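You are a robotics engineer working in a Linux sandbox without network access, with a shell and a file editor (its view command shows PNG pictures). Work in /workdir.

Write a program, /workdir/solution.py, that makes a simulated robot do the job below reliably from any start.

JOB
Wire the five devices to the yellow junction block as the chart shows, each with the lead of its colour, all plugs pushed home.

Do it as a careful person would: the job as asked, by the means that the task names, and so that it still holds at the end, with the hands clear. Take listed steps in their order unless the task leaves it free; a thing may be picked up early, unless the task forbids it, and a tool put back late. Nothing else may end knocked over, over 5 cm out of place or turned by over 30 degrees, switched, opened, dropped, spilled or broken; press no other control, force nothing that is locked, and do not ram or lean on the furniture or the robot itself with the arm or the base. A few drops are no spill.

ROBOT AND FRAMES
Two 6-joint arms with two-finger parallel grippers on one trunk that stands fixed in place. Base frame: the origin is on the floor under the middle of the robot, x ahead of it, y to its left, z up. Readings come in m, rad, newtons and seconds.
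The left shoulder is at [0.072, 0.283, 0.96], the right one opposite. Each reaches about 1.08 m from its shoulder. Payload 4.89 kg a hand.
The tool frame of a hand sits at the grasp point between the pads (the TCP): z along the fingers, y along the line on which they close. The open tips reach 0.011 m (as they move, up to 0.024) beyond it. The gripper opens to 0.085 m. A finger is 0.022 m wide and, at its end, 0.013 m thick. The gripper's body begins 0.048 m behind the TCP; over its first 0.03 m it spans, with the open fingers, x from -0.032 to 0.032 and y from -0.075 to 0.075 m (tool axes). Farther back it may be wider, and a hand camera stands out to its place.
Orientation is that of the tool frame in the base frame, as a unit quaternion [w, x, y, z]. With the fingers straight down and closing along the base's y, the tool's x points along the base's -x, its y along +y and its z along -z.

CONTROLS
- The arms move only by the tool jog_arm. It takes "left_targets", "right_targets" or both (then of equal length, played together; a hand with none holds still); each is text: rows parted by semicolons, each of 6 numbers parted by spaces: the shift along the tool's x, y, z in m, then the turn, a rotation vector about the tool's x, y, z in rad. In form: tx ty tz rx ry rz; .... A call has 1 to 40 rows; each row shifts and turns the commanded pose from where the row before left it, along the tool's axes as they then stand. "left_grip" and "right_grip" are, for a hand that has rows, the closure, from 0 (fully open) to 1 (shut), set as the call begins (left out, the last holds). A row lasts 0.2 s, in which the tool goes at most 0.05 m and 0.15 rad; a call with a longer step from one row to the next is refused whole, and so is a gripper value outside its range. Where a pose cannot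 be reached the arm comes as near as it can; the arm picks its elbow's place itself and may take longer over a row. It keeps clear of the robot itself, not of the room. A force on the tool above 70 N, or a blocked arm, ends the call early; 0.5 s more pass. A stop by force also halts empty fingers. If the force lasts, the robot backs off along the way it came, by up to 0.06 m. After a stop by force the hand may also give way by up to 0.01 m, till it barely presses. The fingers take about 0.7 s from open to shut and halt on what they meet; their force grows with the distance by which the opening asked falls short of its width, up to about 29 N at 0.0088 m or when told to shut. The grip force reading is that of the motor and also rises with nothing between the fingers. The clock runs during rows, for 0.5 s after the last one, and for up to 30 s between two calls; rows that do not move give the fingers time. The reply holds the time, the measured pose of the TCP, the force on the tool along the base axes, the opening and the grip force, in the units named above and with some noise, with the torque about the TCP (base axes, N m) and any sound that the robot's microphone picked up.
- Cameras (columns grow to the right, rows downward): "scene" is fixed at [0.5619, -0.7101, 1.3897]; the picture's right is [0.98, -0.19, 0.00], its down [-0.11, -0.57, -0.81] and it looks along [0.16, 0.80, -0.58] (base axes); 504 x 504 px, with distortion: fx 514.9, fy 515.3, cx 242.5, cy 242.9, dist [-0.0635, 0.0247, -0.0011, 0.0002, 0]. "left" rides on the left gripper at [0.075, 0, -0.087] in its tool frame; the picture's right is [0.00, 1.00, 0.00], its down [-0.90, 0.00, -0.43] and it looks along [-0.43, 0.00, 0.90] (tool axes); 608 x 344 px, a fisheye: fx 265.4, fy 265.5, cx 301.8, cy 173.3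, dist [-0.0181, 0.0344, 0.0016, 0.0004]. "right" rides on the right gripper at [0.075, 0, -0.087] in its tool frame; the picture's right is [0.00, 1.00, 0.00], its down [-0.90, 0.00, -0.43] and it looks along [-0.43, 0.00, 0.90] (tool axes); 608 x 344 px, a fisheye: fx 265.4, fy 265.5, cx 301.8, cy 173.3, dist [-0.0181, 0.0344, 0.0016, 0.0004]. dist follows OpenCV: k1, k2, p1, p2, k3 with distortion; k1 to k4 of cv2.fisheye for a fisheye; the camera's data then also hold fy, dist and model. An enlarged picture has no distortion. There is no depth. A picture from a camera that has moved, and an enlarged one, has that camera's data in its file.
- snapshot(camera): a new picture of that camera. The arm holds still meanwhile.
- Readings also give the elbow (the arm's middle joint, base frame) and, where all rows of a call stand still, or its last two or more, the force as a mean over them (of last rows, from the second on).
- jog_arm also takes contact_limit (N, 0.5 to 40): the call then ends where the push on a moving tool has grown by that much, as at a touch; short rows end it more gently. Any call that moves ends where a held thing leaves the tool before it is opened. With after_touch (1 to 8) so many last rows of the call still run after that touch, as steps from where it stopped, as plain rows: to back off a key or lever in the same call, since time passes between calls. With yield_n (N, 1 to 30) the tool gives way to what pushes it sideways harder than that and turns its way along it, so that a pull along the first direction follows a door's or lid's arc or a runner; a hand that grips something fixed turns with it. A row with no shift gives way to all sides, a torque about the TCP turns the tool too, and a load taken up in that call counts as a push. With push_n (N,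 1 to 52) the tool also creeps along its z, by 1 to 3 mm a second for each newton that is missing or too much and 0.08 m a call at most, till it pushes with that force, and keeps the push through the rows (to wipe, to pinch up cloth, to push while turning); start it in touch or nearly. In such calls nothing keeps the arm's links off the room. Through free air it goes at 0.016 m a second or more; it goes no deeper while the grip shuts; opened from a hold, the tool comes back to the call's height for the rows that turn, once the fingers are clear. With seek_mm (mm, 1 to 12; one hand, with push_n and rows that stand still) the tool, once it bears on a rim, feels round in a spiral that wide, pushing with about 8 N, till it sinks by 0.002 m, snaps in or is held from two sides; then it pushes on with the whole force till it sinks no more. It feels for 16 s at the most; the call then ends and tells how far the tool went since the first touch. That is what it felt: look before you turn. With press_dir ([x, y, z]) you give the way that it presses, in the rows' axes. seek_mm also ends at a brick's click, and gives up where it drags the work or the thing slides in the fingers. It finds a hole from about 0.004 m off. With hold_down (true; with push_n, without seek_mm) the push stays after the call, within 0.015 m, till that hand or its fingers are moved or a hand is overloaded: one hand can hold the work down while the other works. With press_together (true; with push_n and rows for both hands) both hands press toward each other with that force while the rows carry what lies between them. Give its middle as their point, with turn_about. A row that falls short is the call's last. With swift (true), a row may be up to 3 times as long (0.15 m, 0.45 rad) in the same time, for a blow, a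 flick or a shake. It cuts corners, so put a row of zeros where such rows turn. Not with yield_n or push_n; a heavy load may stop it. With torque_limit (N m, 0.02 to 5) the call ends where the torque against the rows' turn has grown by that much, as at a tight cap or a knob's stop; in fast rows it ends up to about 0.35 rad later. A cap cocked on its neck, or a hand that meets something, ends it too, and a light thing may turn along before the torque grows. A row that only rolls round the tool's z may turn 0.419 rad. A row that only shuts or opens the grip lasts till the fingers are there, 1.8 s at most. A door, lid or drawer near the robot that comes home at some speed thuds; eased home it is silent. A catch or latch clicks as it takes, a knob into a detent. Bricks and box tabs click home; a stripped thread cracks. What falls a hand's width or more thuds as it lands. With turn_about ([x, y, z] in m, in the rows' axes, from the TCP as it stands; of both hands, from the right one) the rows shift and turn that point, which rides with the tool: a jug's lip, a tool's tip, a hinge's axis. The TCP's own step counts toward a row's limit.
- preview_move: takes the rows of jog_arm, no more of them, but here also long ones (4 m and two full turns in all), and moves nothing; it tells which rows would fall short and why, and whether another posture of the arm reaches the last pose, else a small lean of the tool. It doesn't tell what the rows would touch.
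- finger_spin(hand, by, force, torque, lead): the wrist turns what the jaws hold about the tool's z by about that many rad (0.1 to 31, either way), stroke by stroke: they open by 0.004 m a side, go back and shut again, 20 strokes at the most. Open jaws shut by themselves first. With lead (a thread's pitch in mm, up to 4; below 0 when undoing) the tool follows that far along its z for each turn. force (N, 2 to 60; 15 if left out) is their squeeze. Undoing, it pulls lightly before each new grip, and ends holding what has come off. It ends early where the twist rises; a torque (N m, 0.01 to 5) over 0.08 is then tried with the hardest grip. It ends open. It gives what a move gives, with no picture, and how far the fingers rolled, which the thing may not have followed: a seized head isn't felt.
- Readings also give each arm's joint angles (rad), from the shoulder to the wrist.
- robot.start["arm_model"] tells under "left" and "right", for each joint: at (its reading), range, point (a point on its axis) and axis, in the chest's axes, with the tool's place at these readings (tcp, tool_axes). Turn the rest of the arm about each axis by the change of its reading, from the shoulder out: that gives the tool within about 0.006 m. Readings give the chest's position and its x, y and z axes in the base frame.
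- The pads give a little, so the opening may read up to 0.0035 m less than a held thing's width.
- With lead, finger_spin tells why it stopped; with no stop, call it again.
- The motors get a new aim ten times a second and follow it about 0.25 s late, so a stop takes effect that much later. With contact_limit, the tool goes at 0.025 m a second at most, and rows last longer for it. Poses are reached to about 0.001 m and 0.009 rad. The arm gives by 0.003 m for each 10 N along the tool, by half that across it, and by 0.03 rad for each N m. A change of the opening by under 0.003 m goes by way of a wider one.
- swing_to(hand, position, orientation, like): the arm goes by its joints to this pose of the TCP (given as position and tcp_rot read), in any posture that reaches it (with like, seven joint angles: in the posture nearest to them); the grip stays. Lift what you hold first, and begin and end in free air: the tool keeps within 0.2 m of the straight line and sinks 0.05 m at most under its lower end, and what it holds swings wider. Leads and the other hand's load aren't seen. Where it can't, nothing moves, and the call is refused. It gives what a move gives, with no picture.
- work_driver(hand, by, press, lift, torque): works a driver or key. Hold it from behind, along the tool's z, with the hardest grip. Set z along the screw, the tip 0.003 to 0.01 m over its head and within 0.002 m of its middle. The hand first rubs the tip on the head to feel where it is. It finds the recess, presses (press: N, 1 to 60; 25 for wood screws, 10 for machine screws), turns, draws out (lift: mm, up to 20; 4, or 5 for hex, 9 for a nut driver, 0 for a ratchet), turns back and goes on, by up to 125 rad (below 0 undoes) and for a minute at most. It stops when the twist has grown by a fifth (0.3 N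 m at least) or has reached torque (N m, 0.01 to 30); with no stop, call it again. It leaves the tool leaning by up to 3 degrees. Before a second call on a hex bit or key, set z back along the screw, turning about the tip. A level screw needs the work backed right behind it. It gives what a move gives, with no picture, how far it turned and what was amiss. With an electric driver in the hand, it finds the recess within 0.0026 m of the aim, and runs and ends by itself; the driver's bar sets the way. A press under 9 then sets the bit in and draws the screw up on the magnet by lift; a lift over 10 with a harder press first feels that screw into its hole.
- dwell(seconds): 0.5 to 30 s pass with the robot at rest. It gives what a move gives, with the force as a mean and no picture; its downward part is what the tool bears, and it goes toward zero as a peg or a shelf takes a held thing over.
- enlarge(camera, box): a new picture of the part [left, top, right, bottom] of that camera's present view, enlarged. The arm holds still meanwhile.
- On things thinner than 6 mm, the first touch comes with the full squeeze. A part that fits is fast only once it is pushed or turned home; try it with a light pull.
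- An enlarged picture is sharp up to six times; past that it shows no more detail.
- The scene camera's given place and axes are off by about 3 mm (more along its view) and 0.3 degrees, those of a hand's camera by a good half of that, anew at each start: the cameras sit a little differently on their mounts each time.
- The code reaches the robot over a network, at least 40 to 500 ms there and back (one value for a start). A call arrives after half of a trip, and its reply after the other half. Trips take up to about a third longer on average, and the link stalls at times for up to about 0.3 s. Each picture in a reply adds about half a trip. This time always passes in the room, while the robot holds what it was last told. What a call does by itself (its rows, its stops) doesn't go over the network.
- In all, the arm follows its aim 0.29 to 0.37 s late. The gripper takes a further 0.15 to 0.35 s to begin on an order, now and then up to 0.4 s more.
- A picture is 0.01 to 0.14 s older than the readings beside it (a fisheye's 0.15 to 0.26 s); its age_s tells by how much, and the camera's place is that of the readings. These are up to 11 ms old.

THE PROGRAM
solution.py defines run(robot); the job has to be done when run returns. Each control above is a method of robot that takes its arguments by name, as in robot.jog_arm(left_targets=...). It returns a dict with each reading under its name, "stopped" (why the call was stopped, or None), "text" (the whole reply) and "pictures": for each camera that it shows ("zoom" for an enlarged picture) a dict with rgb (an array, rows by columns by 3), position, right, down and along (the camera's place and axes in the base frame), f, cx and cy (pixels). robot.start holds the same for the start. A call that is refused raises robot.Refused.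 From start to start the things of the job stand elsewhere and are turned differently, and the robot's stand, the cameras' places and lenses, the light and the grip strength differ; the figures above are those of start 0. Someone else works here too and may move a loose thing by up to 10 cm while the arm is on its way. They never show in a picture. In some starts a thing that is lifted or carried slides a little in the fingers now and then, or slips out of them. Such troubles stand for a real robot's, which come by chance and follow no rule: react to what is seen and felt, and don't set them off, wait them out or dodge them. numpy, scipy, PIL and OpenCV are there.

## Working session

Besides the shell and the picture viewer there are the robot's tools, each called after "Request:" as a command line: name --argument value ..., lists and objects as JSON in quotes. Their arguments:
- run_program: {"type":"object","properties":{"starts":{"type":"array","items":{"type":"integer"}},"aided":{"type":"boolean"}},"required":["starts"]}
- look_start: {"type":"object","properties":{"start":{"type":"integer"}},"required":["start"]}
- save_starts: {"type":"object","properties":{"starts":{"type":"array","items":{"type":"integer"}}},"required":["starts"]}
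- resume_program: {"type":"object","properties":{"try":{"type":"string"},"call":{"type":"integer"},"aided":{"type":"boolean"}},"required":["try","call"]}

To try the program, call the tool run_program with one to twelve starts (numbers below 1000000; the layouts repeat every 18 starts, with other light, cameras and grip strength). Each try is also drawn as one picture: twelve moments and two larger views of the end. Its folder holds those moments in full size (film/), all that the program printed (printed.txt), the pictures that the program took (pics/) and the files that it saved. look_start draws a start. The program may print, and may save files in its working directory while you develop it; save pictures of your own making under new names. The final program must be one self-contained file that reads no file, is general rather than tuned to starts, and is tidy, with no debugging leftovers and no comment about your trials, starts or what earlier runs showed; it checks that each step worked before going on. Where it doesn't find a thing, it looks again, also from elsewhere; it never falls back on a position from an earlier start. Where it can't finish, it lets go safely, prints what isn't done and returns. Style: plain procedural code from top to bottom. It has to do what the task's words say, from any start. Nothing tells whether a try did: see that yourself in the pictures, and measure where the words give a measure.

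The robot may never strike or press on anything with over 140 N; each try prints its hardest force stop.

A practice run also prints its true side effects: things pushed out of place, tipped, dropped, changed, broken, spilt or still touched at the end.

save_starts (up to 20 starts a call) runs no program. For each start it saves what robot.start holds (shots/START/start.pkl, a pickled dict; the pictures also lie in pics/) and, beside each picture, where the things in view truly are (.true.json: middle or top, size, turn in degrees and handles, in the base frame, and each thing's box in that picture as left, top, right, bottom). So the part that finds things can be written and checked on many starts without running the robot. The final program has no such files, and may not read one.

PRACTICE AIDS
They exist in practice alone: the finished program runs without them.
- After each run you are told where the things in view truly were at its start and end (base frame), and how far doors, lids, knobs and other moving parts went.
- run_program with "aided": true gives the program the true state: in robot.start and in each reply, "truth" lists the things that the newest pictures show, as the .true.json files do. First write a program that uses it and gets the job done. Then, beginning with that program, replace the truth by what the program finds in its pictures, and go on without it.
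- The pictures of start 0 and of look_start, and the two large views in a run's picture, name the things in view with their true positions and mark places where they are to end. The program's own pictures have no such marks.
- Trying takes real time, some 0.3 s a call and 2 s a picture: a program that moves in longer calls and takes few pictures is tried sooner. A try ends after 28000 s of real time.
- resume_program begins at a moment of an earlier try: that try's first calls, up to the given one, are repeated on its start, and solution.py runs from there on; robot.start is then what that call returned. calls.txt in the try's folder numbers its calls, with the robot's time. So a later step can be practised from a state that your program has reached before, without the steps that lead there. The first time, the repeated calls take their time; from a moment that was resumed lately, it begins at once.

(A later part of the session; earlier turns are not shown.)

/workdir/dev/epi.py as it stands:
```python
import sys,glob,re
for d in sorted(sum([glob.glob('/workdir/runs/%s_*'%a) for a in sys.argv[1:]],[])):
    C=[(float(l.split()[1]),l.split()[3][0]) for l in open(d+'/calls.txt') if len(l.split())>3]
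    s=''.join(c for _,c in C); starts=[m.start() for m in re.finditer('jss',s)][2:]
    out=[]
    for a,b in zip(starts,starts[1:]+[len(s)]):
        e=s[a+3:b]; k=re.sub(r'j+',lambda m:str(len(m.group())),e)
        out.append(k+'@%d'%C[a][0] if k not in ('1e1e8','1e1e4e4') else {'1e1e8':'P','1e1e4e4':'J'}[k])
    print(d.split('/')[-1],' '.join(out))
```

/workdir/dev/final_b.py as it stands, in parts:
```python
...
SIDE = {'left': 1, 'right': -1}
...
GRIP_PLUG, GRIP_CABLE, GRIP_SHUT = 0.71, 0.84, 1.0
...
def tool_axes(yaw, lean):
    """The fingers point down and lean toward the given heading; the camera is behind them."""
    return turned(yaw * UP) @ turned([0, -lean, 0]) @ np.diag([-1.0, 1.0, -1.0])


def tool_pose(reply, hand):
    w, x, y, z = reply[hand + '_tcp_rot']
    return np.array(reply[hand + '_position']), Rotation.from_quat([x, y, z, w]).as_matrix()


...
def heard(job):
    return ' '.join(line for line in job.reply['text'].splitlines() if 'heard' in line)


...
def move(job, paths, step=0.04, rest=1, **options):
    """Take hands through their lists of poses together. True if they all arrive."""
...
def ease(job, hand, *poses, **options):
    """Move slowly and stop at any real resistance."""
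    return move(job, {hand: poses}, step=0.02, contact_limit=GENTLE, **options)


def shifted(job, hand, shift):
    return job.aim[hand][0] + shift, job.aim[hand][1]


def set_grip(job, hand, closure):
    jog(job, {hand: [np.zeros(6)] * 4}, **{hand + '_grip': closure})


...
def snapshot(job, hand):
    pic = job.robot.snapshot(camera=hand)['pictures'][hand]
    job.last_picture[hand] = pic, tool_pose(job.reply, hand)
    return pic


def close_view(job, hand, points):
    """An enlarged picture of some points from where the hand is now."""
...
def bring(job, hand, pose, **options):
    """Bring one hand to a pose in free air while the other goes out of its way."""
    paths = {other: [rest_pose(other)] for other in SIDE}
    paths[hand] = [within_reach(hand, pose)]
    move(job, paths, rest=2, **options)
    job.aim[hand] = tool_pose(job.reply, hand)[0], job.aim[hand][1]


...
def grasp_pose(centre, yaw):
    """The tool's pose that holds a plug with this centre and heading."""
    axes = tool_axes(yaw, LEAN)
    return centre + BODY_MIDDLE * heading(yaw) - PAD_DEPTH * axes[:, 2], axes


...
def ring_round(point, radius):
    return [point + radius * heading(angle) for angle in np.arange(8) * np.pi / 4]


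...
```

View /workdir/runs/025_start4489/film.png

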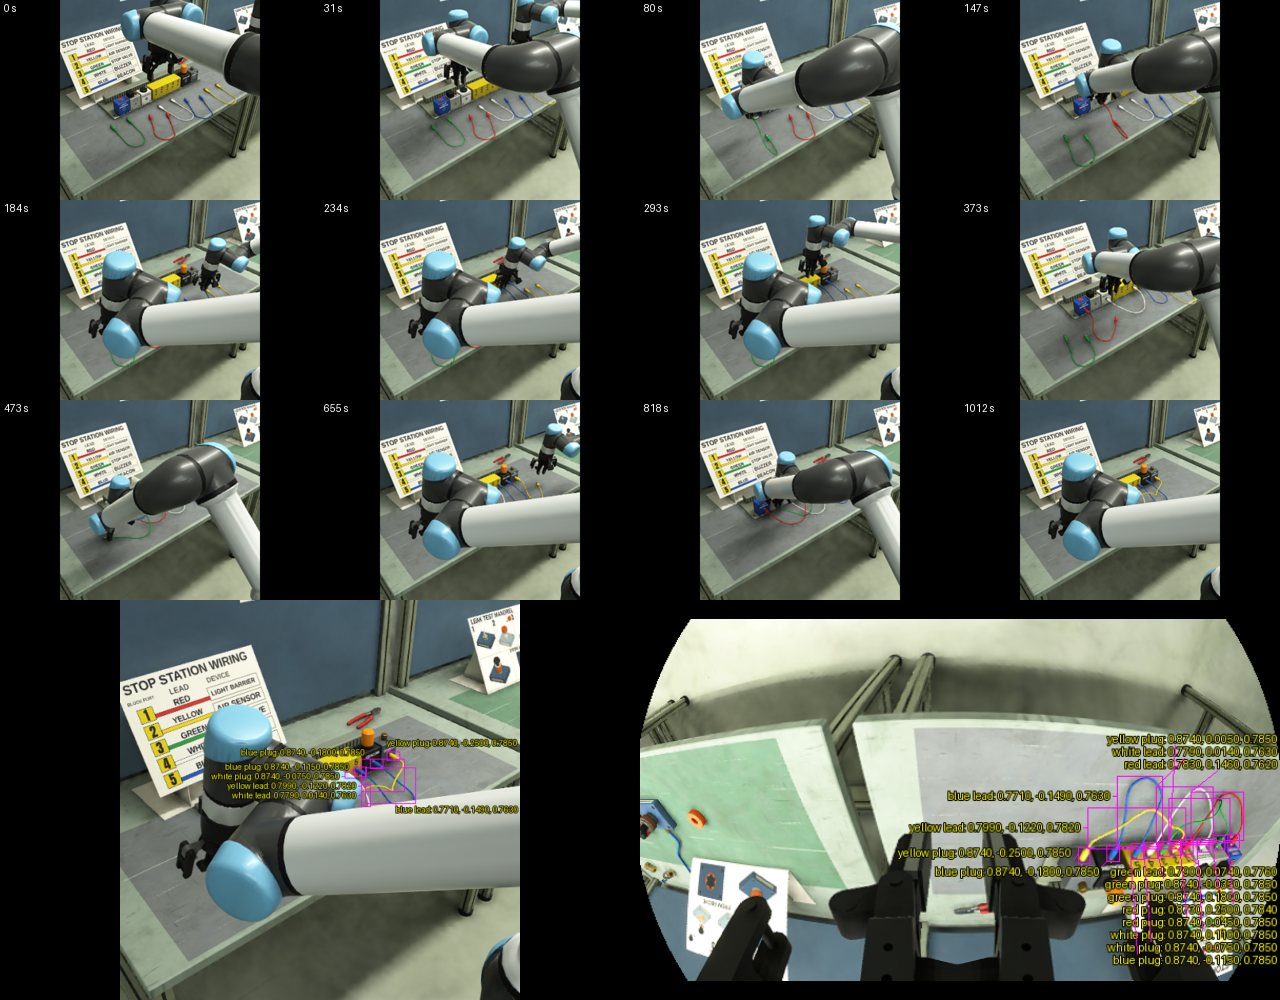

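Request:
run_program --starts '[4743,4870,4997,5124,5251,5378,5505,5632,5759]' --aided false

```text
start 4743: the program ran to its end; ended at 1030 s after 289 calls; force stops 0; side effects: none; picture: runs/026_start4743/film.png
truly, at the start (base frame, m): green lead middle [0.677, 0.249, 0.743]; green plug middle [0.765, 0.322, 0.746], turned -74.0 degrees; green plug middle [0.79, 0.235, 0.746], turned -74.0 degrees; red lead middle [0.663, 0.035, 0.744]; red plug middle [0.785, 0.034, 0.746], turned -109.0 degrees; red plug middle [0.729, -0.057, 0.747], turned -120.0 degrees; white lead middle [0.671, -0.058, 0.743]; white plug middle [0.777, -0.013, 0.746], turned -89.0 degrees; white plug middle [0.776, -0.103, 0.746], turned -90.0 degrees; blue lead middle [0.644, -0.186, 0.743]; blue plug middle [0.754, -0.155, 0.746], turned -98.0 degrees; blue plug middle [0.742, -0.245, 0.746], turned -98.0 degrees; yellow lead middle [0.634, -0.332, 0.743]; yellow plug middle [0.746, -0.311, 0.746], turned -103.0 degrees; yellow plug middle [0.727, -0.399, 0.746], turned -102.0 degrees
truly, at the end (base frame, m): green lead middle [0.741, 0.024, 0.776]; green plug middle [0.824, -0.085, 0.785], turned -91.0 degrees; green plug middle [0.824, 0.13, 0.785], turned -89.0 degrees; red lead middle [0.733, 0.096, 0.763]; red plug middle [0.824, 0.2, 0.785], turned -89.0 degrees; red plug middle [0.824, -0.005, 0.785], turned -89.0 degrees; white lead middle [0.73, -0.033, 0.763]; white plug middle [0.824, 0.06, 0.785], turned -90.0 degrees; white plug middle [0.824, -0.125, 0.785], turned -90.0 degrees; blue lead middle [0.739, -0.166, 0.768]; blue plug middle [0.824, -0.165, 0.785], turned -90.0 degrees; blue plug middle [0.824, -0.23, 0.785], turned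 -89.0 degrees; yellow lead middle [0.746, -0.17, 0.774]; yellow plug middle [0.824, -0.299, 0.785], turned -93.0 degrees; yellow plug middle [0.824, -0.045, 0.785], turned -89.0 degrees
All five devices are wired.

start 4870: the program ran to its end; ended at 991 s after 294 calls; force stops 0; side effects: none; picture: runs/026_start4870/film.png
truly, at the start (base frame, m): green lead middle [0.657, 0.252, 0.743]; green plug middle [0.723, 0.345, 0.746], turned -59.0 degrees; green plug middle [0.77, 0.268, 0.746], turned -59.0 degrees; red lead middle [0.625, 0.039, 0.744]; red plug middle [0.725, 0.095, 0.746], turned -84.0 degrees; red plug middle [0.734, 0.006, 0.746], turned -83.0 degrees; white lead middle [0.686, -0.006, 0.743]; white plug middle [0.784, 0.052, 0.746], turned -82.0 degrees; white plug middle [0.796, -0.037, 0.746], turned -82.0 degrees; blue lead middle [0.678, -0.155, 0.743]; blue plug middle [0.766, -0.082, 0.746], turned -74.0 degrees; blue plug middle [0.791, -0.169, 0.746], turned -74.0 degrees; yellow lead middle [0.657, -0.364, 0.743]; yellow plug middle [0.734, -0.279, 0.746], turned -65.0 degrees; yellow plug middle [0.771, -0.361, 0.746], turned -65.0 degrees
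truly, at the end (base frame, m): green lead middle [0.739, 0.074, 0.777]; green plug middle [0.824, -0.035, 0.785], turned -91.0 degrees; green plug middle [0.824, 0.18, 0.785], turned -90.0 degrees; red lead middle [0.733, 0.146, 0.763]; red plug middle [0.824, 0.25, 0.785], turned -91.0 degrees; red plug middle [0.824, 0.045, 0.785], turned -90.0 degrees; white lead middle [0.73, 0.018, 0.763]; white plug middle [0.824, 0.11, 0.785], turned -90.0 degrees; white plug middle [0.824, -0.075, 0.785], turned -91.0 degrees; blue lead middle [0.722, -0.148, 0.764]; blue plug middle [0.824, -0.115, 0.785], turned -90.0 degrees; blue plug middle [0.824, -0.18, 0.785], turned -90.0 degrees; yellow lead middle [0.746, -0.122, 0.781]; yellow plug middle [0.824, -0.25, 0.785], turned -91.0 degrees; yellow plug middle [0.824, 0.005, 0.785], turned -90.0 degrees
All five devices are wired.

start 4997: the program ran to its end; ended at 916 s after 266 calls; force stops 0; side effects: none; picture: runs/026_start4997/film.png
truly, at the start (base frame, m): green lead middle [0.616, 0.33, 0.743]; green plug middle [0.73, 0.334, 0.746], turned -111.0 degrees; green plug middle [0.698, 0.25, 0.746], turned -111.0 degrees; red lead middle [0.668, 0.172, 0.743]; red plug middle [0.782, 0.18, 0.746], turned -109.0 degrees; red plug middle [0.753, 0.095, 0.746], turned -109.0 degrees; white lead middle [0.653, 0.001, 0.743]; white plug middle [0.759, 0.043, 0.746], turned -91.0 degrees; white plug middle [0.757, -0.047, 0.746], turned -91.0 degrees; blue lead middle [0.644, -0.11, 0.743]; blue plug middle [0.757, -0.092, 0.746], turned -104.0 degrees; blue plug middle [0.735, -0.179, 0.746], turned -104.0 degrees; yellow lead middle [0.665, -0.303, 0.743]; yellow plug middle [0.775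, -0.272, 0.746], turned -97.0 degrees; yellow plug middle [0.763, -0.361, 0.746], turned -97.0 degrees
truly, at the end (base frame, m): green lead middle [0.74, 0.075, 0.778]; green plug middle [0.824, -0.035, 0.785], turned -91.0 degrees; green plug middle [0.824, 0.18, 0.785], turned -90.0 degrees; red lead middle [0.732, 0.147, 0.765]; red plug middle [0.824, 0.25, 0.785], turned -90.0 degrees; red plug middle [0.824, 0.045, 0.785], turned -91.0 degrees; white lead middle [0.73, 0.017, 0.762]; white plug middle [0.824, 0.11, 0.785], turned -90.0 degrees; white plug middle [0.824, -0.075, 0.785], turned -91.0 degrees; blue lead middle [0.722, -0.148, 0.764]; blue plug middle [0.824, -0.115, 0.785], turned -90.0 degrees; blue plug middle [0.824, -0.18, 0.785], turned -90.0 degrees; yellow lead middle [0.747, -0.122, 0.782]; yellow plug middle [0.824, -0.25, 0.785], turned -90.0 degrees; yellow plug middle [0.824, 0.005, 0.785], turned -90.0 degrees
All five devices are wired.

start 5124: the program ran to its end; ended at 1072 s after 291 calls; force stops 0; side effects: none; picture: runs/026_start5124/film.png
truly, at the start (base frame, m): green lead middle [0.712, 0.392, 0.743]; green plug middle [0.825, 0.382, 0.746], turned -118.0 degrees; green plug middle [0.783, 0.303, 0.746], turned -118.0 degrees; red lead middle [0.69, 0.194, 0.743]; red plug middle [0.795, 0.237, 0.746], turned -91.0 degrees; red plug middle [0.794, 0.147, 0.746], turned -91.0 degrees; white lead middle [0.721, 0.005, 0.743]; white plug middle [0.805, 0.083, 0.746], turned -70.0 degrees; white plug middle [0.835, -0.002, 0.746], turned -70.0 degrees; blue lead middle [0.684, -0.127, 0.743]; blue plug middle [0.772, -0.053, 0.746], turned -73.0 degrees; blue plug middle [0.798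, -0.139, 0.746], turned -73.0 degrees; yellow lead middle [0.729, -0.247, 0.743]; yellow plug middle [0.836, -0.206, 0.746], turned -92.0 degrees; yellow plug middle [0.833, -0.296, 0.746], turned -92.0 degrees
truly, at the end (base frame, m): green lead middle [0.79, 0.124, 0.778]; green plug middle [0.874, 0.015, 0.785], turned -90.0 degrees; green plug middle [0.874, 0.23, 0.785], turned -90.0 degrees; red lead middle [0.782, 0.196, 0.764]; red plug middle [0.874, 0.3, 0.785], turned -89.0 degrees; red plug middle [0.874, 0.095, 0.785], turned -90.0 degrees; white lead middle [0.78, 0.067, 0.763]; white plug middle [0.874, 0.16, 0.785], turned -90.0 degrees; white plug middle [0.874, -0.025, 0.785], turned -90.0 degrees; blue lead middle [0.772, -0.099, 0.764]; blue plug middle [0.874, -0.065, 0.785], turned -90.0 degrees; blue plug middle [0.874, -0.13, 0.785], turned -90.0 degrees; yellow lead middle [0.8, -0.074, 0.783]; yellow plug middle [0.874, -0.2, 0.785], turned -90.0 degrees; yellow plug middle [0.874, 0.055, 0.786], turned -88.0 degrees
All five devices are wired.

start 5251: the program ran to its end; ended at 1081 s after 322 calls; force stops 0; side effects: none; picture: runs/026_start5251/film.png
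truly, at the start (base frame, m): green lead middle [0.642, 0.29, 0.743]; green plug middle [0.742, 0.347, 0.746], turned -83.0 degrees; green plug middle [0.752, 0.257, 0.746], turned -83.0 degrees; red lead middle [0.596, 0.039, 0.743]; red plug middle [0.684, 0.111, 0.746], turned -74.0 degrees; red plug middle [0.709, 0.025, 0.746], turned -74.0 degrees; white lead middle [0.674, 0.047, 0.744]; white plug middle [0.79, 0.042, 0.746], turned -118.0 degrees; white plug middle [0.747, -0.038, 0.746], turned -118.0 degrees; blue lead middle [0.632, -0.141, 0.743]; blue plug middle [0.737, -0.097, 0.746], turned -91.0 degrees; blue plug middle [0.736, -0.187, 0.746], turned -91.0 degrees; yellow lead middle [0.655, -0.281, 0.743]; yellow plug middle [0.765, -0.251, 0.746], turned -98.0 degrees; yellow plug middle [0.753, -0.34, 0.746], turned -98.0 degrees
truly, at the end (base frame, m): green lead middle [0.74, 0.076, 0.784]; green plug middle [0.824, -0.035, 0.785], turned -90.0 degrees; green plug middle [0.824, 0.18, 0.785], turned -90.0 degrees; red lead middle [0.731, 0.145, 0.774]; red plug middle [0.824, 0.25, 0.785], turned -90.0 degrees; red plug middle [0.824, 0.045, 0.785], turned -90.0 degrees; white lead middle [0.731, 0.028, 0.768]; white plug middle [0.824, -0.075, 0.785], turned -91.0 degrees; white plug middle [0.824, 0.11, 0.784], turned 91.0 degrees; blue lead middle [0.722, -0.148, 0.763]; blue plug middle [0.824, -0.115, 0.785], turned -90.0 degrees; blue plug middle [0.824, -0.18, 0.785], turned -90.0 degrees; yellow lead middle [0.747, -0.122, 0.782]; yellow plug middle [0.824, -0.25, 0.785], turned -91.0 degrees; yellow plug middle [0.824, 0.005, 0.785], turned -90.0 degrees
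All five devices are wired.

start 5378: the program ran to its end; ended at 986 s after 288 calls; force stops 0; side effects: none; picture: runs/026_start5378/film.png
truly, at the start (base frame, m): green lead middle [0.745, 0.282, 0.743]; green plug middle [0.86, 0.279, 0.746], turned -114.0 degrees; green plug middle [0.823, 0.197, 0.746], turned -114.0 degrees; red lead middle [0.723, 0.095, 0.743]; red plug middle [0.833, 0.062, 0.746], turned -130.0 degrees; red plug middle [0.775, -0.007, 0.746], turned -130.0 degrees; white lead middle [0.696, -0.119, 0.743]; white plug middle [0.798, -0.068, 0.746], turned -86.0 degrees; white plug middle [0.804, -0.157, 0.746], turned -86.0 degrees; blue lead middle [0.693, -0.22, 0.743]; blue plug middle [0.806, -0.206, 0.746], turned -106.0 degrees; blue plug middle [0.781, -0.293, 0.746], turned -106.0 degrees; yellow lead middle [0.7, -0.398, 0.743]; yellow plug middle [0.811, -0.372, 0.746], turned -100.0 degrees; yellow plug middle [0.796, -0.461, 0.746], turned -100.0 degrees
truly, at the end (base frame, m): green lead middle [0.792, -0.026, 0.778]; green plug middle [0.874, -0.135, 0.785], turned -91.0 degrees; green plug middle [0.874, 0.08, 0.785], turned -90.0 degrees; red lead middle [0.782, 0.046, 0.765]; red plug middle [0.874, 0.15, 0.785], turned -90.0 degrees; red plug middle [0.874, -0.055, 0.785], turned -90.0 degrees; white lead middle [0.78, -0.083, 0.763]; white plug middle [0.874, 0.01, 0.785], turned -90.0 degrees; white plug middle [0.874, -0.175, 0.785], turned -90.0 degrees; blue lead middle [0.772, -0.248, 0.764]; blue plug middle [0.874, -0.215, 0.785], turned -90.0 degrees; blue plug middle [0.874, -0.28, 0.785], turned -90.0 degrees; yellow lead middle [0.8, -0.222, 0.782]; yellow plug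 middle [0.874, -0.35, 0.785], turned -91.0 degrees; yellow plug middle [0.874, -0.095, 0.785], turned -90.0 degrees
All five devices are wired.

start 5505: the program ran to its end; ended at 1301 s after 353 calls; force stops 0; side effects: none; picture: runs/026_start5505/film.png
truly, at the start (base frame, m): green lead middle [0.621, 0.239, 0.742]; green plug middle [0.723, 0.29, 0.746], turned -87.0 degrees; green plug middle [0.728, 0.2, 0.747], turned -86.0 degrees; red lead middle [0.743, 0.185, 0.743]; red plug middle [0.847, 0.232, 0.746], turned -89.0 degrees; red plug middle [0.848, 0.142, 0.746], turned -89.0 degrees; white lead middle [0.737, 0.061, 0.743]; white plug middle [0.845, 0.101, 0.746], turned -94.0 degrees; white plug middle [0.839, 0.011, 0.746], turned -94.0 degrees; blue lead middle [0.693, -0.066, 0.743]; blue plug middle [0.759, 0.026, 0.747], turned -73.0 degrees; blue plug middle [0.786, -0.06, 0.746], turned -73.0 degrees; yellow lead middle [0.604, -0.115, 0.739]; yellow plug middle [0.715, -0.089, 0.747], turned -100.0 degrees; yellow plug middle [0.699, -0.178, 0.746], turned -100.0 degrees
truly, at the end (base frame, m): green lead middle [0.789, 0.123, 0.776]; green plug middle [0.874, 0.015, 0.785], turned -90.0 degrees; green plug middle [0.874, 0.23, 0.785], turned -89.0 degrees; red lead middle [0.783, 0.197, 0.763]; red plug middle [0.874, 0.3, 0.785], turned -90.0 degrees; red plug middle [0.874, 0.095, 0.785], turned -91.0 degrees; white lead middle [0.78, 0.065, 0.763]; white plug middle [0.874, 0.16, 0.785], turned -90.0 degrees; white plug middle [0.874, -0.025, 0.785], turned -90.0 degrees; blue lead middle [0.786, -0.12, 0.768]; blue plug middle [0.874, -0.065, 0.785], turned -90.0 degrees; blue plug middle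 [0.874, -0.13, 0.785], turned -90.0 degrees; yellow lead middle [0.799, -0.072, 0.777]; yellow plug middle [0.874, -0.2, 0.785], turned -91.0 degrees; yellow plug middle [0.874, 0.055, 0.785], turned -90.0 degrees
All five devices are wired.

start 5632: the program ran to its end; ended at 1339 s after 349 calls; force stops 0; side effects: none; picture: runs/026_start5632/film.png
truly, at the start (base frame, m): green lead middle [0.601, 0.222, 0.743]; green plug middle [0.668, 0.313, 0.746], turned -58.0 degrees; green plug middle [0.714, 0.239, 0.746], turned -62.0 degrees; red lead middle [0.687, 0.155, 0.743]; red plug middle [0.787, 0.211, 0.746], turned -85.0 degrees; red plug middle [0.796, 0.122, 0.746], turned -84.0 degrees; white lead middle [0.687, -0.006, 0.743]; white plug middle [0.792, 0.039, 0.746], turned -90.0 degrees; white plug middle [0.793, -0.051, 0.746], turned -90.0 degrees; blue lead middle [0.622, -0.156, 0.744]; blue plug middle [0.719, -0.098, 0.746], turned -83.0 degrees; blue plug middle [0.732, -0.187, 0.746], turned -84.0 degrees; yellow lead middle [0.628, -0.188, 0.743]; yellow plug middle [0.735, -0.142, 0.746], turned -88.0 degrees; yellow plug middle [0.732, -0.232, 0.746], turned -90.0 degrees
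truly, at the end (base frame, m): green lead middle [0.735, 0.07, 0.776]; green plug middle [0.824, -0.035, 0.784], turned -86.0 degrees; green plug middle [0.824, 0.18, 0.785], turned -90.0 degrees; red lead middle [0.733, 0.147, 0.763]; red plug middle [0.824, 0.25, 0.785], turned -90.0 degrees; red plug middle [0.824, 0.045, 0.785], turned -91.0 degrees; white lead middle [0.729, 0.017, 0.762]; white plug middle [0.823, 0.11, 0.783], turned -92.0 degrees; white plug middle [0.824, -0.075, 0.785], turned -90.0 degrees; blue lead middle [0.722, -0.15, 0.764]; blue plug middle [0.824, -0.115, 0.785], turned -89.0 degrees; blue plug middle [0.824, -0.18, 0.785], turned -89.0 degrees; yellow lead middle [0.749, -0.122, 0.785]; yellow plug middle [0.824, -0.25, 0.785], turned -91.0 degrees; yellow plug middle [0.824, 0.005, 0.785], turned -89.0 degrees
All five devices are wired.

start 5759: the program ran to its end; ended at 916 s after 265 calls; force stops 0; side effects: none; picture: runs/026_start5759/film.png
truly, at the start (base frame, m): green lead middle [0.736, 0.375, 0.743]; green plug middle [0.848, 0.4, 0.746], turned -101.0 degrees; green plug middle [0.831, 0.311, 0.746], turned -101.0 degrees; red lead middle [0.681, 0.222, 0.743]; red plug middle [0.792, 0.248, 0.746], turned -100.0 degrees; red plug middle [0.776, 0.16, 0.746], turned -100.0 degrees; white lead middle [0.685, 0.058, 0.743]; white plug middle [0.784, 0.116, 0.746], turned -83.0 degrees; white plug middle [0.795, 0.026, 0.746], turned -83.0 degrees; blue lead middle [0.703, -0.092, 0.743]; blue plug middle [0.798, -0.027, 0.746], turned -79.0 degrees; blue plug middle [0.815, -0.116, 0.746], turned -79.0 degrees; yellow lead middle [0.642, -0.207, 0.743]; yellow plug middle [0.754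, -0.183, 0.746], turned -101.0 degrees; yellow plug middle [0.737, -0.271, 0.746], turned -101.0 degrees
truly, at the end (base frame, m): green lead middle [0.79, 0.125, 0.778]; green plug middle [0.874, 0.015, 0.785], turned -91.0 degrees; green plug middle [0.874, 0.23, 0.785], turned -90.0 degrees; red lead middle [0.782, 0.196, 0.765]; red plug middle [0.874, 0.3, 0.785], turned -90.0 degrees; red plug middle [0.874, 0.095, 0.785], turned -90.0 degrees; white lead middle [0.78, 0.067, 0.763]; white plug middle [0.874, 0.16, 0.785], turned -90.0 degrees; white plug middle [0.874, -0.025, 0.785], turned -90.0 degrees; blue lead middle [0.772, -0.1, 0.764]; blue plug middle [0.874, -0.065, 0.785], turned -89.0 degrees; blue plug middle [0.874, -0.13, 0.785], turned -89.0 degrees; yellow lead middle [0.797, -0.072, 0.782]; yellow plug middle [0.874, -0.2, 0.785], turned -91.0 degrees; yellow plug middle [0.874, 0.055, 0.785], turned -90.0 degrees
All five devices are wired.
```

```bash
cd /workdir && python3 dev/epi.py 026; ls runs/026_start5632/film runs/026_start5632/pics | head -40; tail -70 runs/026_start5632/calls.txt | cut -c1-260
```

```text
026_start4743 P P J J 1e1e5@257 J J J 1e1e5@411 J J J J 1e1e4e65@644
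026_start4870 P P J J J J J J J J 1e1e4e4e4e6@496 J 1e1e4e66@622
026_start4997 P P J J J J J J J J J 1e1e4e66@543
026_start5124 P 1e1e5@104 P 1e9@204 J J J J J J J J J 1e1e4e65@685
026_start5251 P 1e9@92 J J 1e1e9@238 1e1e5@301 P J 1e1e4e3@433 J J J J J J 1e1e4e65@726
026_start5378 1e9@31 1e1e5@95 P 1e1e5@189 J J J J J J J J J 1e1e4e65@610
026_start5505 P P P P J J J J J J J J P P P 1e7@858 J 1e1e4e66@932
026_start5632 P P P J P J J 1e1e4e4e4e6@460 J J J J 1e1e4e4e4e6@758 J J 1e1e4e63@967
026_start5759 P P J J J J J J J J J 1e1e4e65@543
runs/026_start5632/film:
00_0s.png
01_41s.png
02_77s.png
03_147s.png
04_232s.png
05_295s.png
06_430s.png
07_534s.png
08_741s.png
09_1052s.png
10_1170s.png
11_1339s.png

runs/026_start5632/pics:
000_left.json
000_left.png
000_right.json
000_right.png
000_scene.json
000_scene.png
002_left.json
002_left.png
003_right.json
003_right.png
006_left.json
006_left.png
009_right.json
009_right.png
011_left.json
011_left.png
012_right.json
012_right.png
021_left.json
021_left.png
022_right.json
022_right.png
025_zoom.json
025_zoom.png
028_zoom.json
280 978.5 s jog_arm
281 979.0 s enlarge
282 983.8 s jog_arm
283 986.3 s jog_arm
284 990.0 s jog_arm
285 1008.5 s jog_arm
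286 1008.9 s enlarge
287 1011.7 s jog_arm
288 1016.7 s jog_arm
289 1018.8 s jog_arm
290 1022.3 s jog_arm
291 1026.8 s jog_arm
292 1031.4 s jog_arm
293 1033.7 s jog_arm
294 1051.5 s jog_arm
295 1054.2 s jog_arm
296 1057.8 s jog_arm
297 1059.7 s jog_arm
298 1064.3 s jog_arm
299 1066.2 s jog_arm
300 1069.6 s jog_arm
301 1071.6 s jog_arm
302 1076.0 s jog_arm
303 1078.5 s jog_arm
304 1096.2 s jog_arm
305 1098.8 s jog_arm
306 1102.3 s jog_arm
307 1104.3 s jog_arm
308 1108.7 s jog_arm
309 1111.0 s jog_arm
310 1128.8 s jog_arm
311 1131.6 s jog_arm
312 1135.2 s jog_arm
313 1138.7 s jog_arm
314 1143.3 s jog_arm
315 1145.8 s jog_arm
316 1163.6 s jog_arm
317 1166.3 s jog_arm
318 1170.0 s jog_arm
319 1171.9 s jog_arm
320 1176.4 s jog_arm
321 1178.7 s jog_arm
322 1196.5 s jog_arm
323 1199.3 s jog_arm
324 1202.9 s jog_arm
325 1204.8 s jog_arm
326 1209.3 s jog_arm
327 1211.7 s jog_arm
328 1229.4 s jog_arm
329 1232.2 s jog_arm
330 1235.7 s jog_arm
331 1237.6 s jog_arm
332 1242.2 s jog_arm
333 1244.5 s jog_arm
334 1262.3 s jog_arm
335 1265.0 s jog_arm
336 1268.7 s jog_arm
337 1270.6 s jog_arm
338 1275.3 s jog_arm
339 1277.6 s jog_arm
340 1295.4 s jog_arm
341 1298.1 s jog_arm
342 1301.7 s jog_arm
343 1303.7 s jog_arm
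344 1308.2 s jog_arm
345 1310.6 s jog_arm
346 1328.3 s jog_arm
347 1331.1 s jog_arm
348 1334.8 s jog_arm
349 1339.2 s jog_arm
```

View /workdir/runs/026_start5632/film.png

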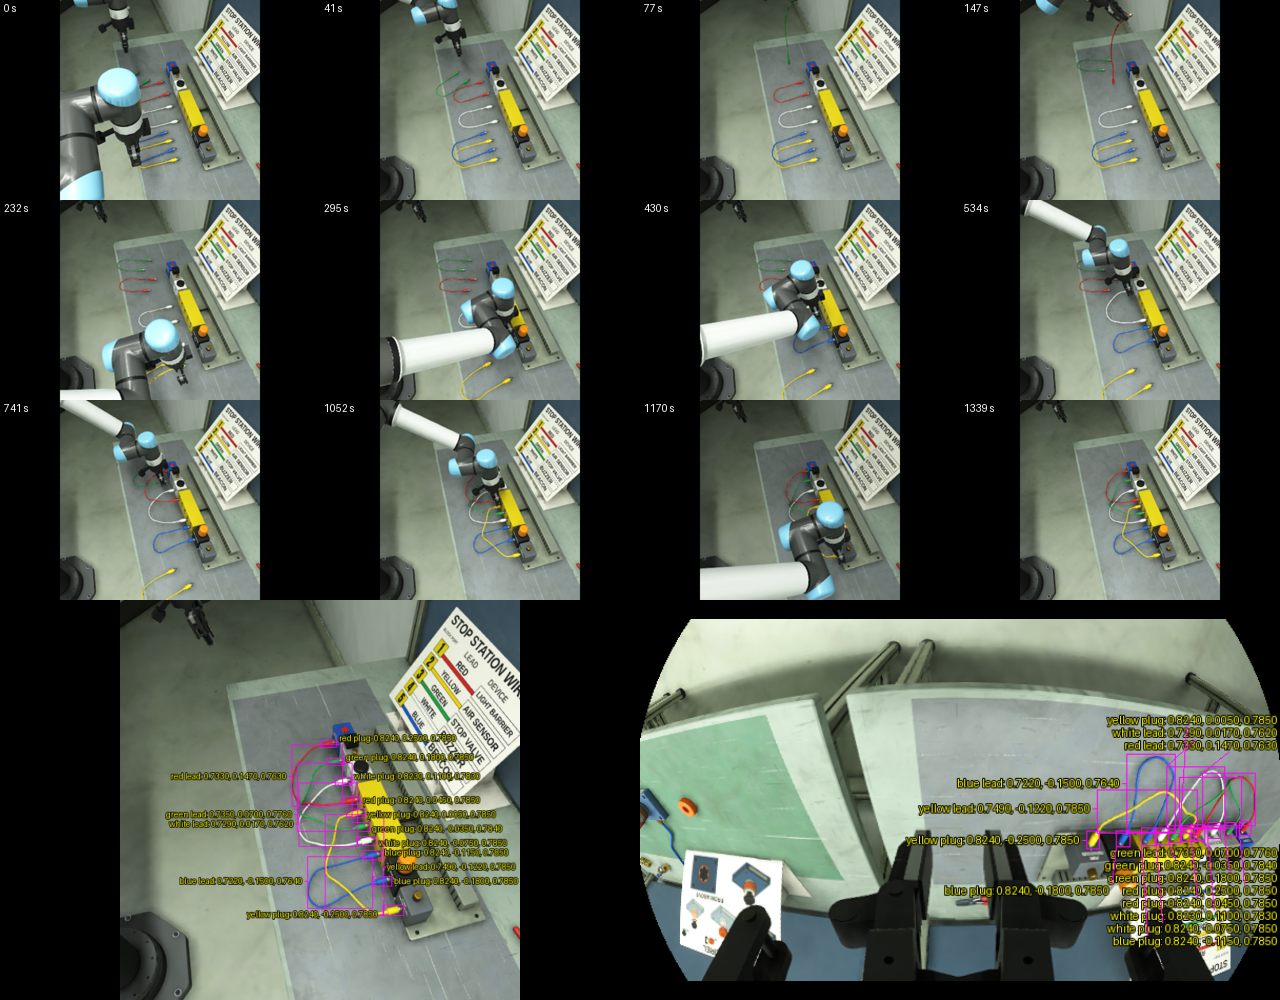

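View /workdir/runs/026_start5251/film.png

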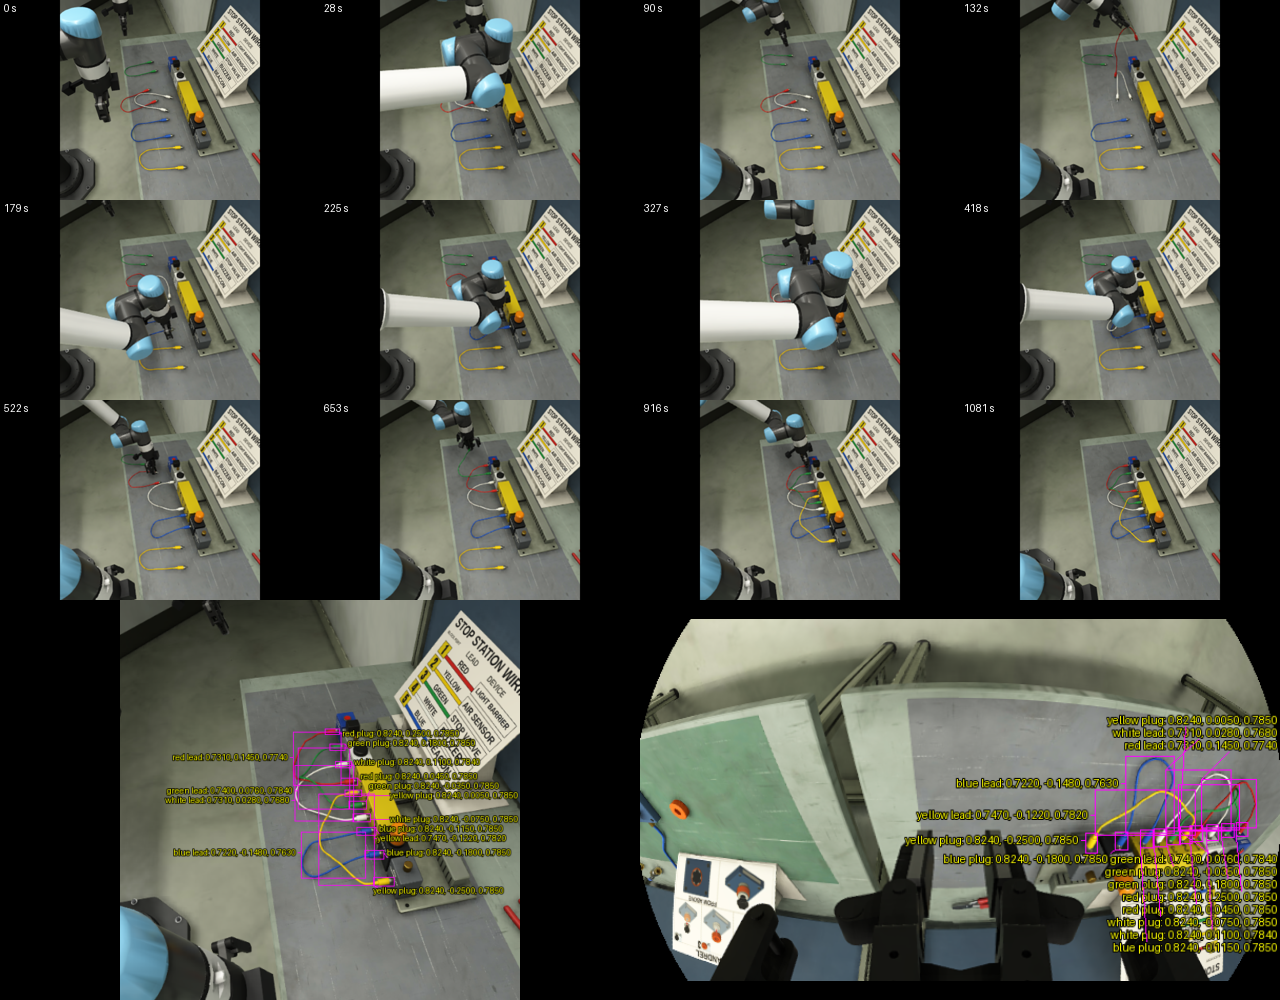

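```bash
cd /workdir && ls dev shots | head -80; ls shots/0 shots/0/pics 2>/dev/null; python3 - <<'E'
import json,glob
f=sorted(glob.glob('/workdir/shots/*/pics/*scene.true.json'))[0]
print(f); print(open(f).read()[:1200])
E
cat src/dev_spy.py; cat runs/026_start5632/calls.txt | sed -n 255,296p
```

```text
dev:
at.py
base.py
data.py
ed.py
end.py
epi.py
exp_dangle.py
final_a.py
final_b.py
harness.py
held.py
held_data.py
key.sh
land.py
lib.py
m1.py
m2.py
m3.py
ov.py
plan.py
plugs.py
press.py
probe1.py
probe2.py
probe3.py
probe4.py
probe5.py
probe6.py
probe7.py
probe8.py
res.py
say.sh
sheet.py
short.sh
sock.py
stress.py
t_col.py
t_held.py
t_held2.py
t_held3.py
t_held4.py
t_over.py
t_plug.py
t_prof.py
t_reg.py
t_sock.py
t_sock2.py
t_top.py
t_v.py

shots:
0
1
10
11
12
13
14
15
16
17
2
3
4
5
6
7
8
9
shots/0:
pics
start.pkl

shots/0/pics:
000_left.json
000_left.png
000_left.true.json
000_right.json
000_right.png
000_right.true.json
000_scene.json
000_scene.png
000_scene.true.json
/workdir/shots/0/pics/000_scene.true.json
{"time_s": 0.0, "things": [{"name": "green lead", "centre": [0.589, 0.283, 0.743], "corners": [[0.54, 0.319, 0.741], [0.532, 0.26, 0.741], [0.666, 0.23, 0.746], [0.674, 0.32, 0.746]], "top_z": 0.746, "box": [141, 209, 205, 236]}, {"name": "green plug", "centre": [0.698, 0.318, 0.746], "size": [0.014, 0.014, 0.052], "yaw": -95.0, "tilt": 90, "foot_top_z": [0.737, 0.756], "box": [203, 206, 225, 212]}, {"name": "green plug", "centre": [0.69, 0.228, 0.746], "size": [0.014, 0.014, 0.052], "yaw": -95.0, "tilt": 90, "foot_top_z": [0.737, 0.756], "box": [205, 227, 228, 234]}, {"name": "red lead", "centre": [0.625, 0.125, 0.743], "corners": [[0.697, 0.177, 0.746], [0.575, 0.153, 0.742], [0.584, 0.081, 0.742], [0.714, 0.097, 0.746]], "top_z": 0.746, "box": [160, 242, 237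, 281]}, {"name": "red plug", "centre": [0.721, 0.181, 0.746], "size": [0.014, 0.014, 0.052], "yaw": -82.0, "tilt": 90, "foot_top_z": [0.737, 0.756], "box": [222, 236, 245, 245]}, {"name": "red plug", "centre": [0.737, 0.101, 0.746], "size": [0.014, 0.014, 0.052], "yaw": -82.0, "tilt": 90, "foot_top_z": [0.737, 0.756], "box": [237, 257, 260, 267]}, {"name": "white lead", "centre": [0.679, 0.032, 0.743], "corners": [[0.637, 0.


import json, re, time
np.set_printoptions(precision=4, suppress=True, linewidth=250)
def LOG(*a):
    with open('log.txt', 'a') as f: print(*a, file=f)
def SAY(*a):
    LOG('>>>', *a)
    with open('say.txt', 'a') as f: print('%.0f' % SPY.now, *a, file=f)
class SPY:
    now = 0; truth = []; n = 0
    def __init__(s, robot): s.r = robot; s.start = robot.start; s.Refused = robot.Refused
    def __getattr__(s, name):
        def call(**kw):
            x = getattr(s.r, name)(**kw); SPY.n += 1
            if 'time' in x: SPY.now = x['time']
            if x.get('pictures'):
                SPY.truth = x.get('truth', [])
                with open('truth.jsonl', 'a') as f: print(json.dumps([SPY.n, name, kw, SPY.truth, {k: np.array(v).tolist() for k, v in getattr(s, 'last', {}).items() if k.endswith(('position', 'rot', 'width'))}]), file=f)
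            if name == 'jog_arm':
                s.last = x
                hs = [h for h in SIDE if h + '_targets' in kw]
                extra = ' '.join(l for l in x['text'].split('\n') if not l.startswith(('left', 'right', 'chest', 'time')))
                if len(hs) == 1 or x['stopped'] or extra:
                    h = hs[0]
                    LOG('  #%d %.1f' % (SPY.n, x['time']), h[0], np.array(x[h + '_position']), 'F', x[h + '_force'], 'w', x[h + '_width'],
                        *[k for k in ('contact_limit', 'seek_mm') if k in kw], (x['stopped'] or '')[:150], extra[:200])
            return x
        return call
def CHECK(job, p, short=False):
    T = [t for t in SPY.truth if t['name'] == p.colour + ' plug']
    out = '%.3f/%.3f/%d s%.2f' % (to_left(job, p.centre), before_face(job, p.centre), np.degrees(p.yaw), p.score)
    if T:
        t = min(T, key=lambda t: np.linalg.norm(t['centre'] - p.centre)); e = (p.centre - t['centre']) * 1000
        dy = np.degrees(wrap(p.yaw - np.radians(t['yaw'] + 90)))
        if not short or np.linalg.norm(e) > 8: out += ' err %.1f %.1f %.1f yaw %.0f tilt %d' % (*e, dy, t['tilt'])
    return out
def CHECK_HELD(job, hold, centre, axis):
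    p, R = tool_pose(job.reply, hold.hand)
    out = 'slide %s pitch %.1f' % (np.round((centre - p - R @ hold.centre) * 1000, 1), np.degrees(np.arcsin(axis[2])))
    T = [t for t in SPY.truth if t['name'] == hold.colour + ' plug']
    if T:
        t = min(T, key=lambda t: np.linalg.norm(t['centre'] - centre))
        out += ' err %s tilt %d' % (np.round((centre - t['centre']) * 1000, 1), t['tilt'])
    return out
255 905.5 s jog_arm
256 910.8 s jog_arm
257 913.1 s jog_arm
258 916.5 s jog_arm
259 919.9 s jog_arm
260 920.3 s snapshot
261 921.1 s snapshot
262 925.2 s jog_arm
263 925.7 s enlarge
264 930.5 s jog_arm
265 930.9 s enlarge
266 935.7 s jog_arm
267 938.1 s jog_arm
268 941.8 s jog_arm
269 949.6 s jog_arm
270 950.1 s enlarge
271 953.0 s jog_arm
272 958.6 s jog_arm
273 960.9 s jog_arm
274 964.4 s jog_arm
275 967.8 s jog_arm
276 968.2 s snapshot
277 969.0 s snapshot
278 973.1 s jog_arm
279 973.5 s enlarge
280 978.5 s jog_arm
281 979.0 s enlarge
282 983.8 s jog_arm
283 986.3 s jog_arm
284 990.0 s jog_arm
285 1008.5 s jog_arm
286 1008.9 s enlarge
287 1011.7 s jog_arm
288 1016.7 s jog_arm
289 1018.8 s jog_arm
290 1022.3 s jog_arm
291 1026.8 s jog_arm
292 1031.4 s jog_arm
293 1033.7 s jog_arm
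294 1051.5 s jog_arm
295 1054.2 s jog_arm
296 1057.8 s jog_arm
```

```bash
cd /workdir && cat > dev/probe9_tail.py <<'E'


np.set_printoptions(precision=4, suppress=True, linewidth=200)
def run(robot):
    job = SimpleNamespace(robot=robot, reply=robot.start, last_picture={}, pop_heard=False, yaw=0.0, table=0.74,
                          aim={hand: tool_pose(robot.start, hand) for hand in SIDE})
    def show(tag, cam='left'):
        r = robot.snapshot(camera=cam)
        T = [t for t in r['truth'] if t['name'].endswith('plug')]
        print(tag)
        for t in T:
            print('  ', t['name'], t['centre'], 'yaw', t['yaw'], 'tilt', t.get('tilt'), t.get('foot_top_z'))
        return T
    T = show('at the end', 'scene')
    t = max((t for t in T if t['name'] == 'white plug'), key=lambda t: t['centre'][1])
    c = np.array(t['centre'])
    bring(job, 'left', (c + [0.035, 0, 0.11], tool_axes(0, 0.0)), left_grip=0.0)
    snapshot(job, 'left')
    close_view(job, 'left', ring_round(c + [0, 0.035, 0], 0.06))
    close_view(job, 'left', ring_round(c, 0.03))
    position, axes = grasp_pose(c, 0.0)
    bring(job, 'left', (position - 0.075 * axes[:, 2], axes), left_grip=GRIP_PLUG)
    print('arrived', ease(job, 'left', (position, axes)))
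    set_grip(job, 'left', GRIP_SHUT)
    print('width', job.reply['left_width'], heard(job))
    for k in range(10):
        move(job, {'left': [shifted(job, 'left', np.array([-0.0006, 0, 0]))]}, rest=3)
        r = robot.snapshot(camera='scene')
        w = [t['centre'] for t in r['truth'] if t['name'] == 'white plug' and t['centre'][1] > c[1] - 0.03]
        print(k, np.array(job.reply['left_position']), job.reply['left_force'], heard(job), w)
E
cat dev/final_b.py dev/probe9_tail.py > solution.py && python3 -m py_compile solution.py && echo ok
```

```text
ok
```

Request:
resume_program --try "026_start5632" --call 349 --aided true

```text
start 5632: the program ran to its end; ended at 1428 s after 28 calls; force stops 0; side effects: ss white lead a is still touched; picture: runs/027_start5632/film.png
truly, at the start (base frame, m): green lead middle [0.601, 0.222, 0.743]; green plug middle [0.668, 0.313, 0.746], turned -58.0 degrees; green plug middle [0.714, 0.239, 0.746], turned -62.0 degrees; red lead middle [0.687, 0.155, 0.743]; red plug middle [0.787, 0.211, 0.746], turned -85.0 degrees; red plug middle [0.796, 0.122, 0.746], turned -84.0 degrees; white lead middle [0.687, -0.006, 0.743]; white plug middle [0.792, 0.039, 0.746], turned -90.0 degrees; white plug middle [0.793, -0.051, 0.746], turned -90.0 degrees; blue lead middle [0.622, -0.156, 0.744]; blue plug middle [0.719, -0.098, 0.746], turned -83.0 degrees; blue plug middle [0.732, -0.187, 0.746], turned -84.0 degrees; yellow lead middle [0.628, -0.188, 0.743]; yellow plug middle [0.735, -0.142, 0.746], turned -88.0 degrees; yellow plug middle [0.732, -0.232, 0.746], turned -90.0 degrees
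truly, at the end (base frame, m): green lead middle [0.715, 0.14, 0.768]; green plug middle [0.749, 0.037, 0.75], turned -149.0 degrees; green plug middle [0.823, 0.179, 0.785], turned -88.0 degrees; red lead middle [0.731, 0.15, 0.763]; red plug middle [0.822, 0.25, 0.785], turned -89.0 degrees; red plug middle [0.822, 0.046, 0.785], turned -93.0 degrees; white lead middle [0.728, 0.018, 0.762]; white plug middle [0.82, 0.11, 0.785], turned -91.0 degrees; white plug middle [0.824, -0.075, 0.785], turned -91.0 degrees; blue lead middle [0.72, -0.149, 0.768]; blue plug middle [0.821, -0.115, 0.786], turned -89.0 degrees; blue plug middle [0.824, -0.18, 0.786], turned -89.0 degrees; yellow lead middle [0.631, -0.343, 0.743]; yellow plug middle [0.708, -0.273, 0.746], turned -78.0 degrees; yellow plug middle [0.754, -0.355, 0.746], turned -76.0 degrees; wiring chart middle [1.141, 0.163, 0.908], turned -89.0 degrees
at the end
   green plug [0.749, 0.037, 0.75] yaw -149.0 tilt 75 [0.735, 0.766]
   green plug [0.823, 0.179, 0.785] yaw -88.0 tilt 90 [0.776, 0.794]
   red plug [0.822, 0.25, 0.785] yaw -89.0 tilt 89 [0.776, 0.795]
   red plug [0.822, 0.046, 0.785] yaw -93.0 tilt 91 [0.775, 0.794]
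   white plug [0.824, 0.11, 0.785] yaw -89.0 tilt 89 [0.776, 0.795]
   white plug [0.824, -0.075, 0.785] yaw -91.0 tilt 90 [0.776, 0.794]
   blue plug [0.821, -0.115, 0.786] yaw -89.0 tilt 89 [0.776, 0.795]
   blue plug [0.824, -0.18, 0.786] yaw -89.0 tilt 88 [0.776, 0.796]
   yellow plug [0.708, -0.273, 0.746] yaw -78.0 tilt 90 [0.737, 0.756]
   yellow plug [0.754, -0.355, 0.746] yaw -76.0 tilt 90 [0.737, 0.756]
arrived True
width 0.0126 
0 [0.8135 0.1102 0.8014] [4.0, -2.6, 0.0]  [[0.824, 0.11, 0.785]]
1 [0.8135 0.1102 0.8013] [2.3, -1.5, 0.0]  [[0.824, 0.11, 0.785]]
2 [0.8134 0.1102 0.8013] [4.8, -3.6, -0.1]  [[0.824, 0.11, 0.785]]
3 [0.8134 0.1102 0.8012] [9.0, -3.9, -0.2]  [[0.824, 0.11, 0.785]]
4 [0.8139 0.1103 0.8017] [9.5, -5.3, 0.1]  [[0.823, 0.11, 0.785]]
5 [0.8139 0.1103 0.8017] [8.9, -4.9, -0.6]  [[0.823, 0.11, 0.785]]
6 [0.8119 0.1111 0.8026] [9.8, -3.9, 0.6]  [[0.822, 0.11, 0.785]]
7 [0.8119 0.1111 0.8026] [9.0, -4.2, 0.5]  [[0.822, 0.11, 0.785]]
8 [0.8107 0.1107 0.8015] [9.3, -5.6, -0.1]  [[0.82, 0.11, 0.785]]
9 [0.8106 0.1106 0.8015] [8.9, -4.4, -0.6]  [[0.82, 0.11, 0.785]]
```

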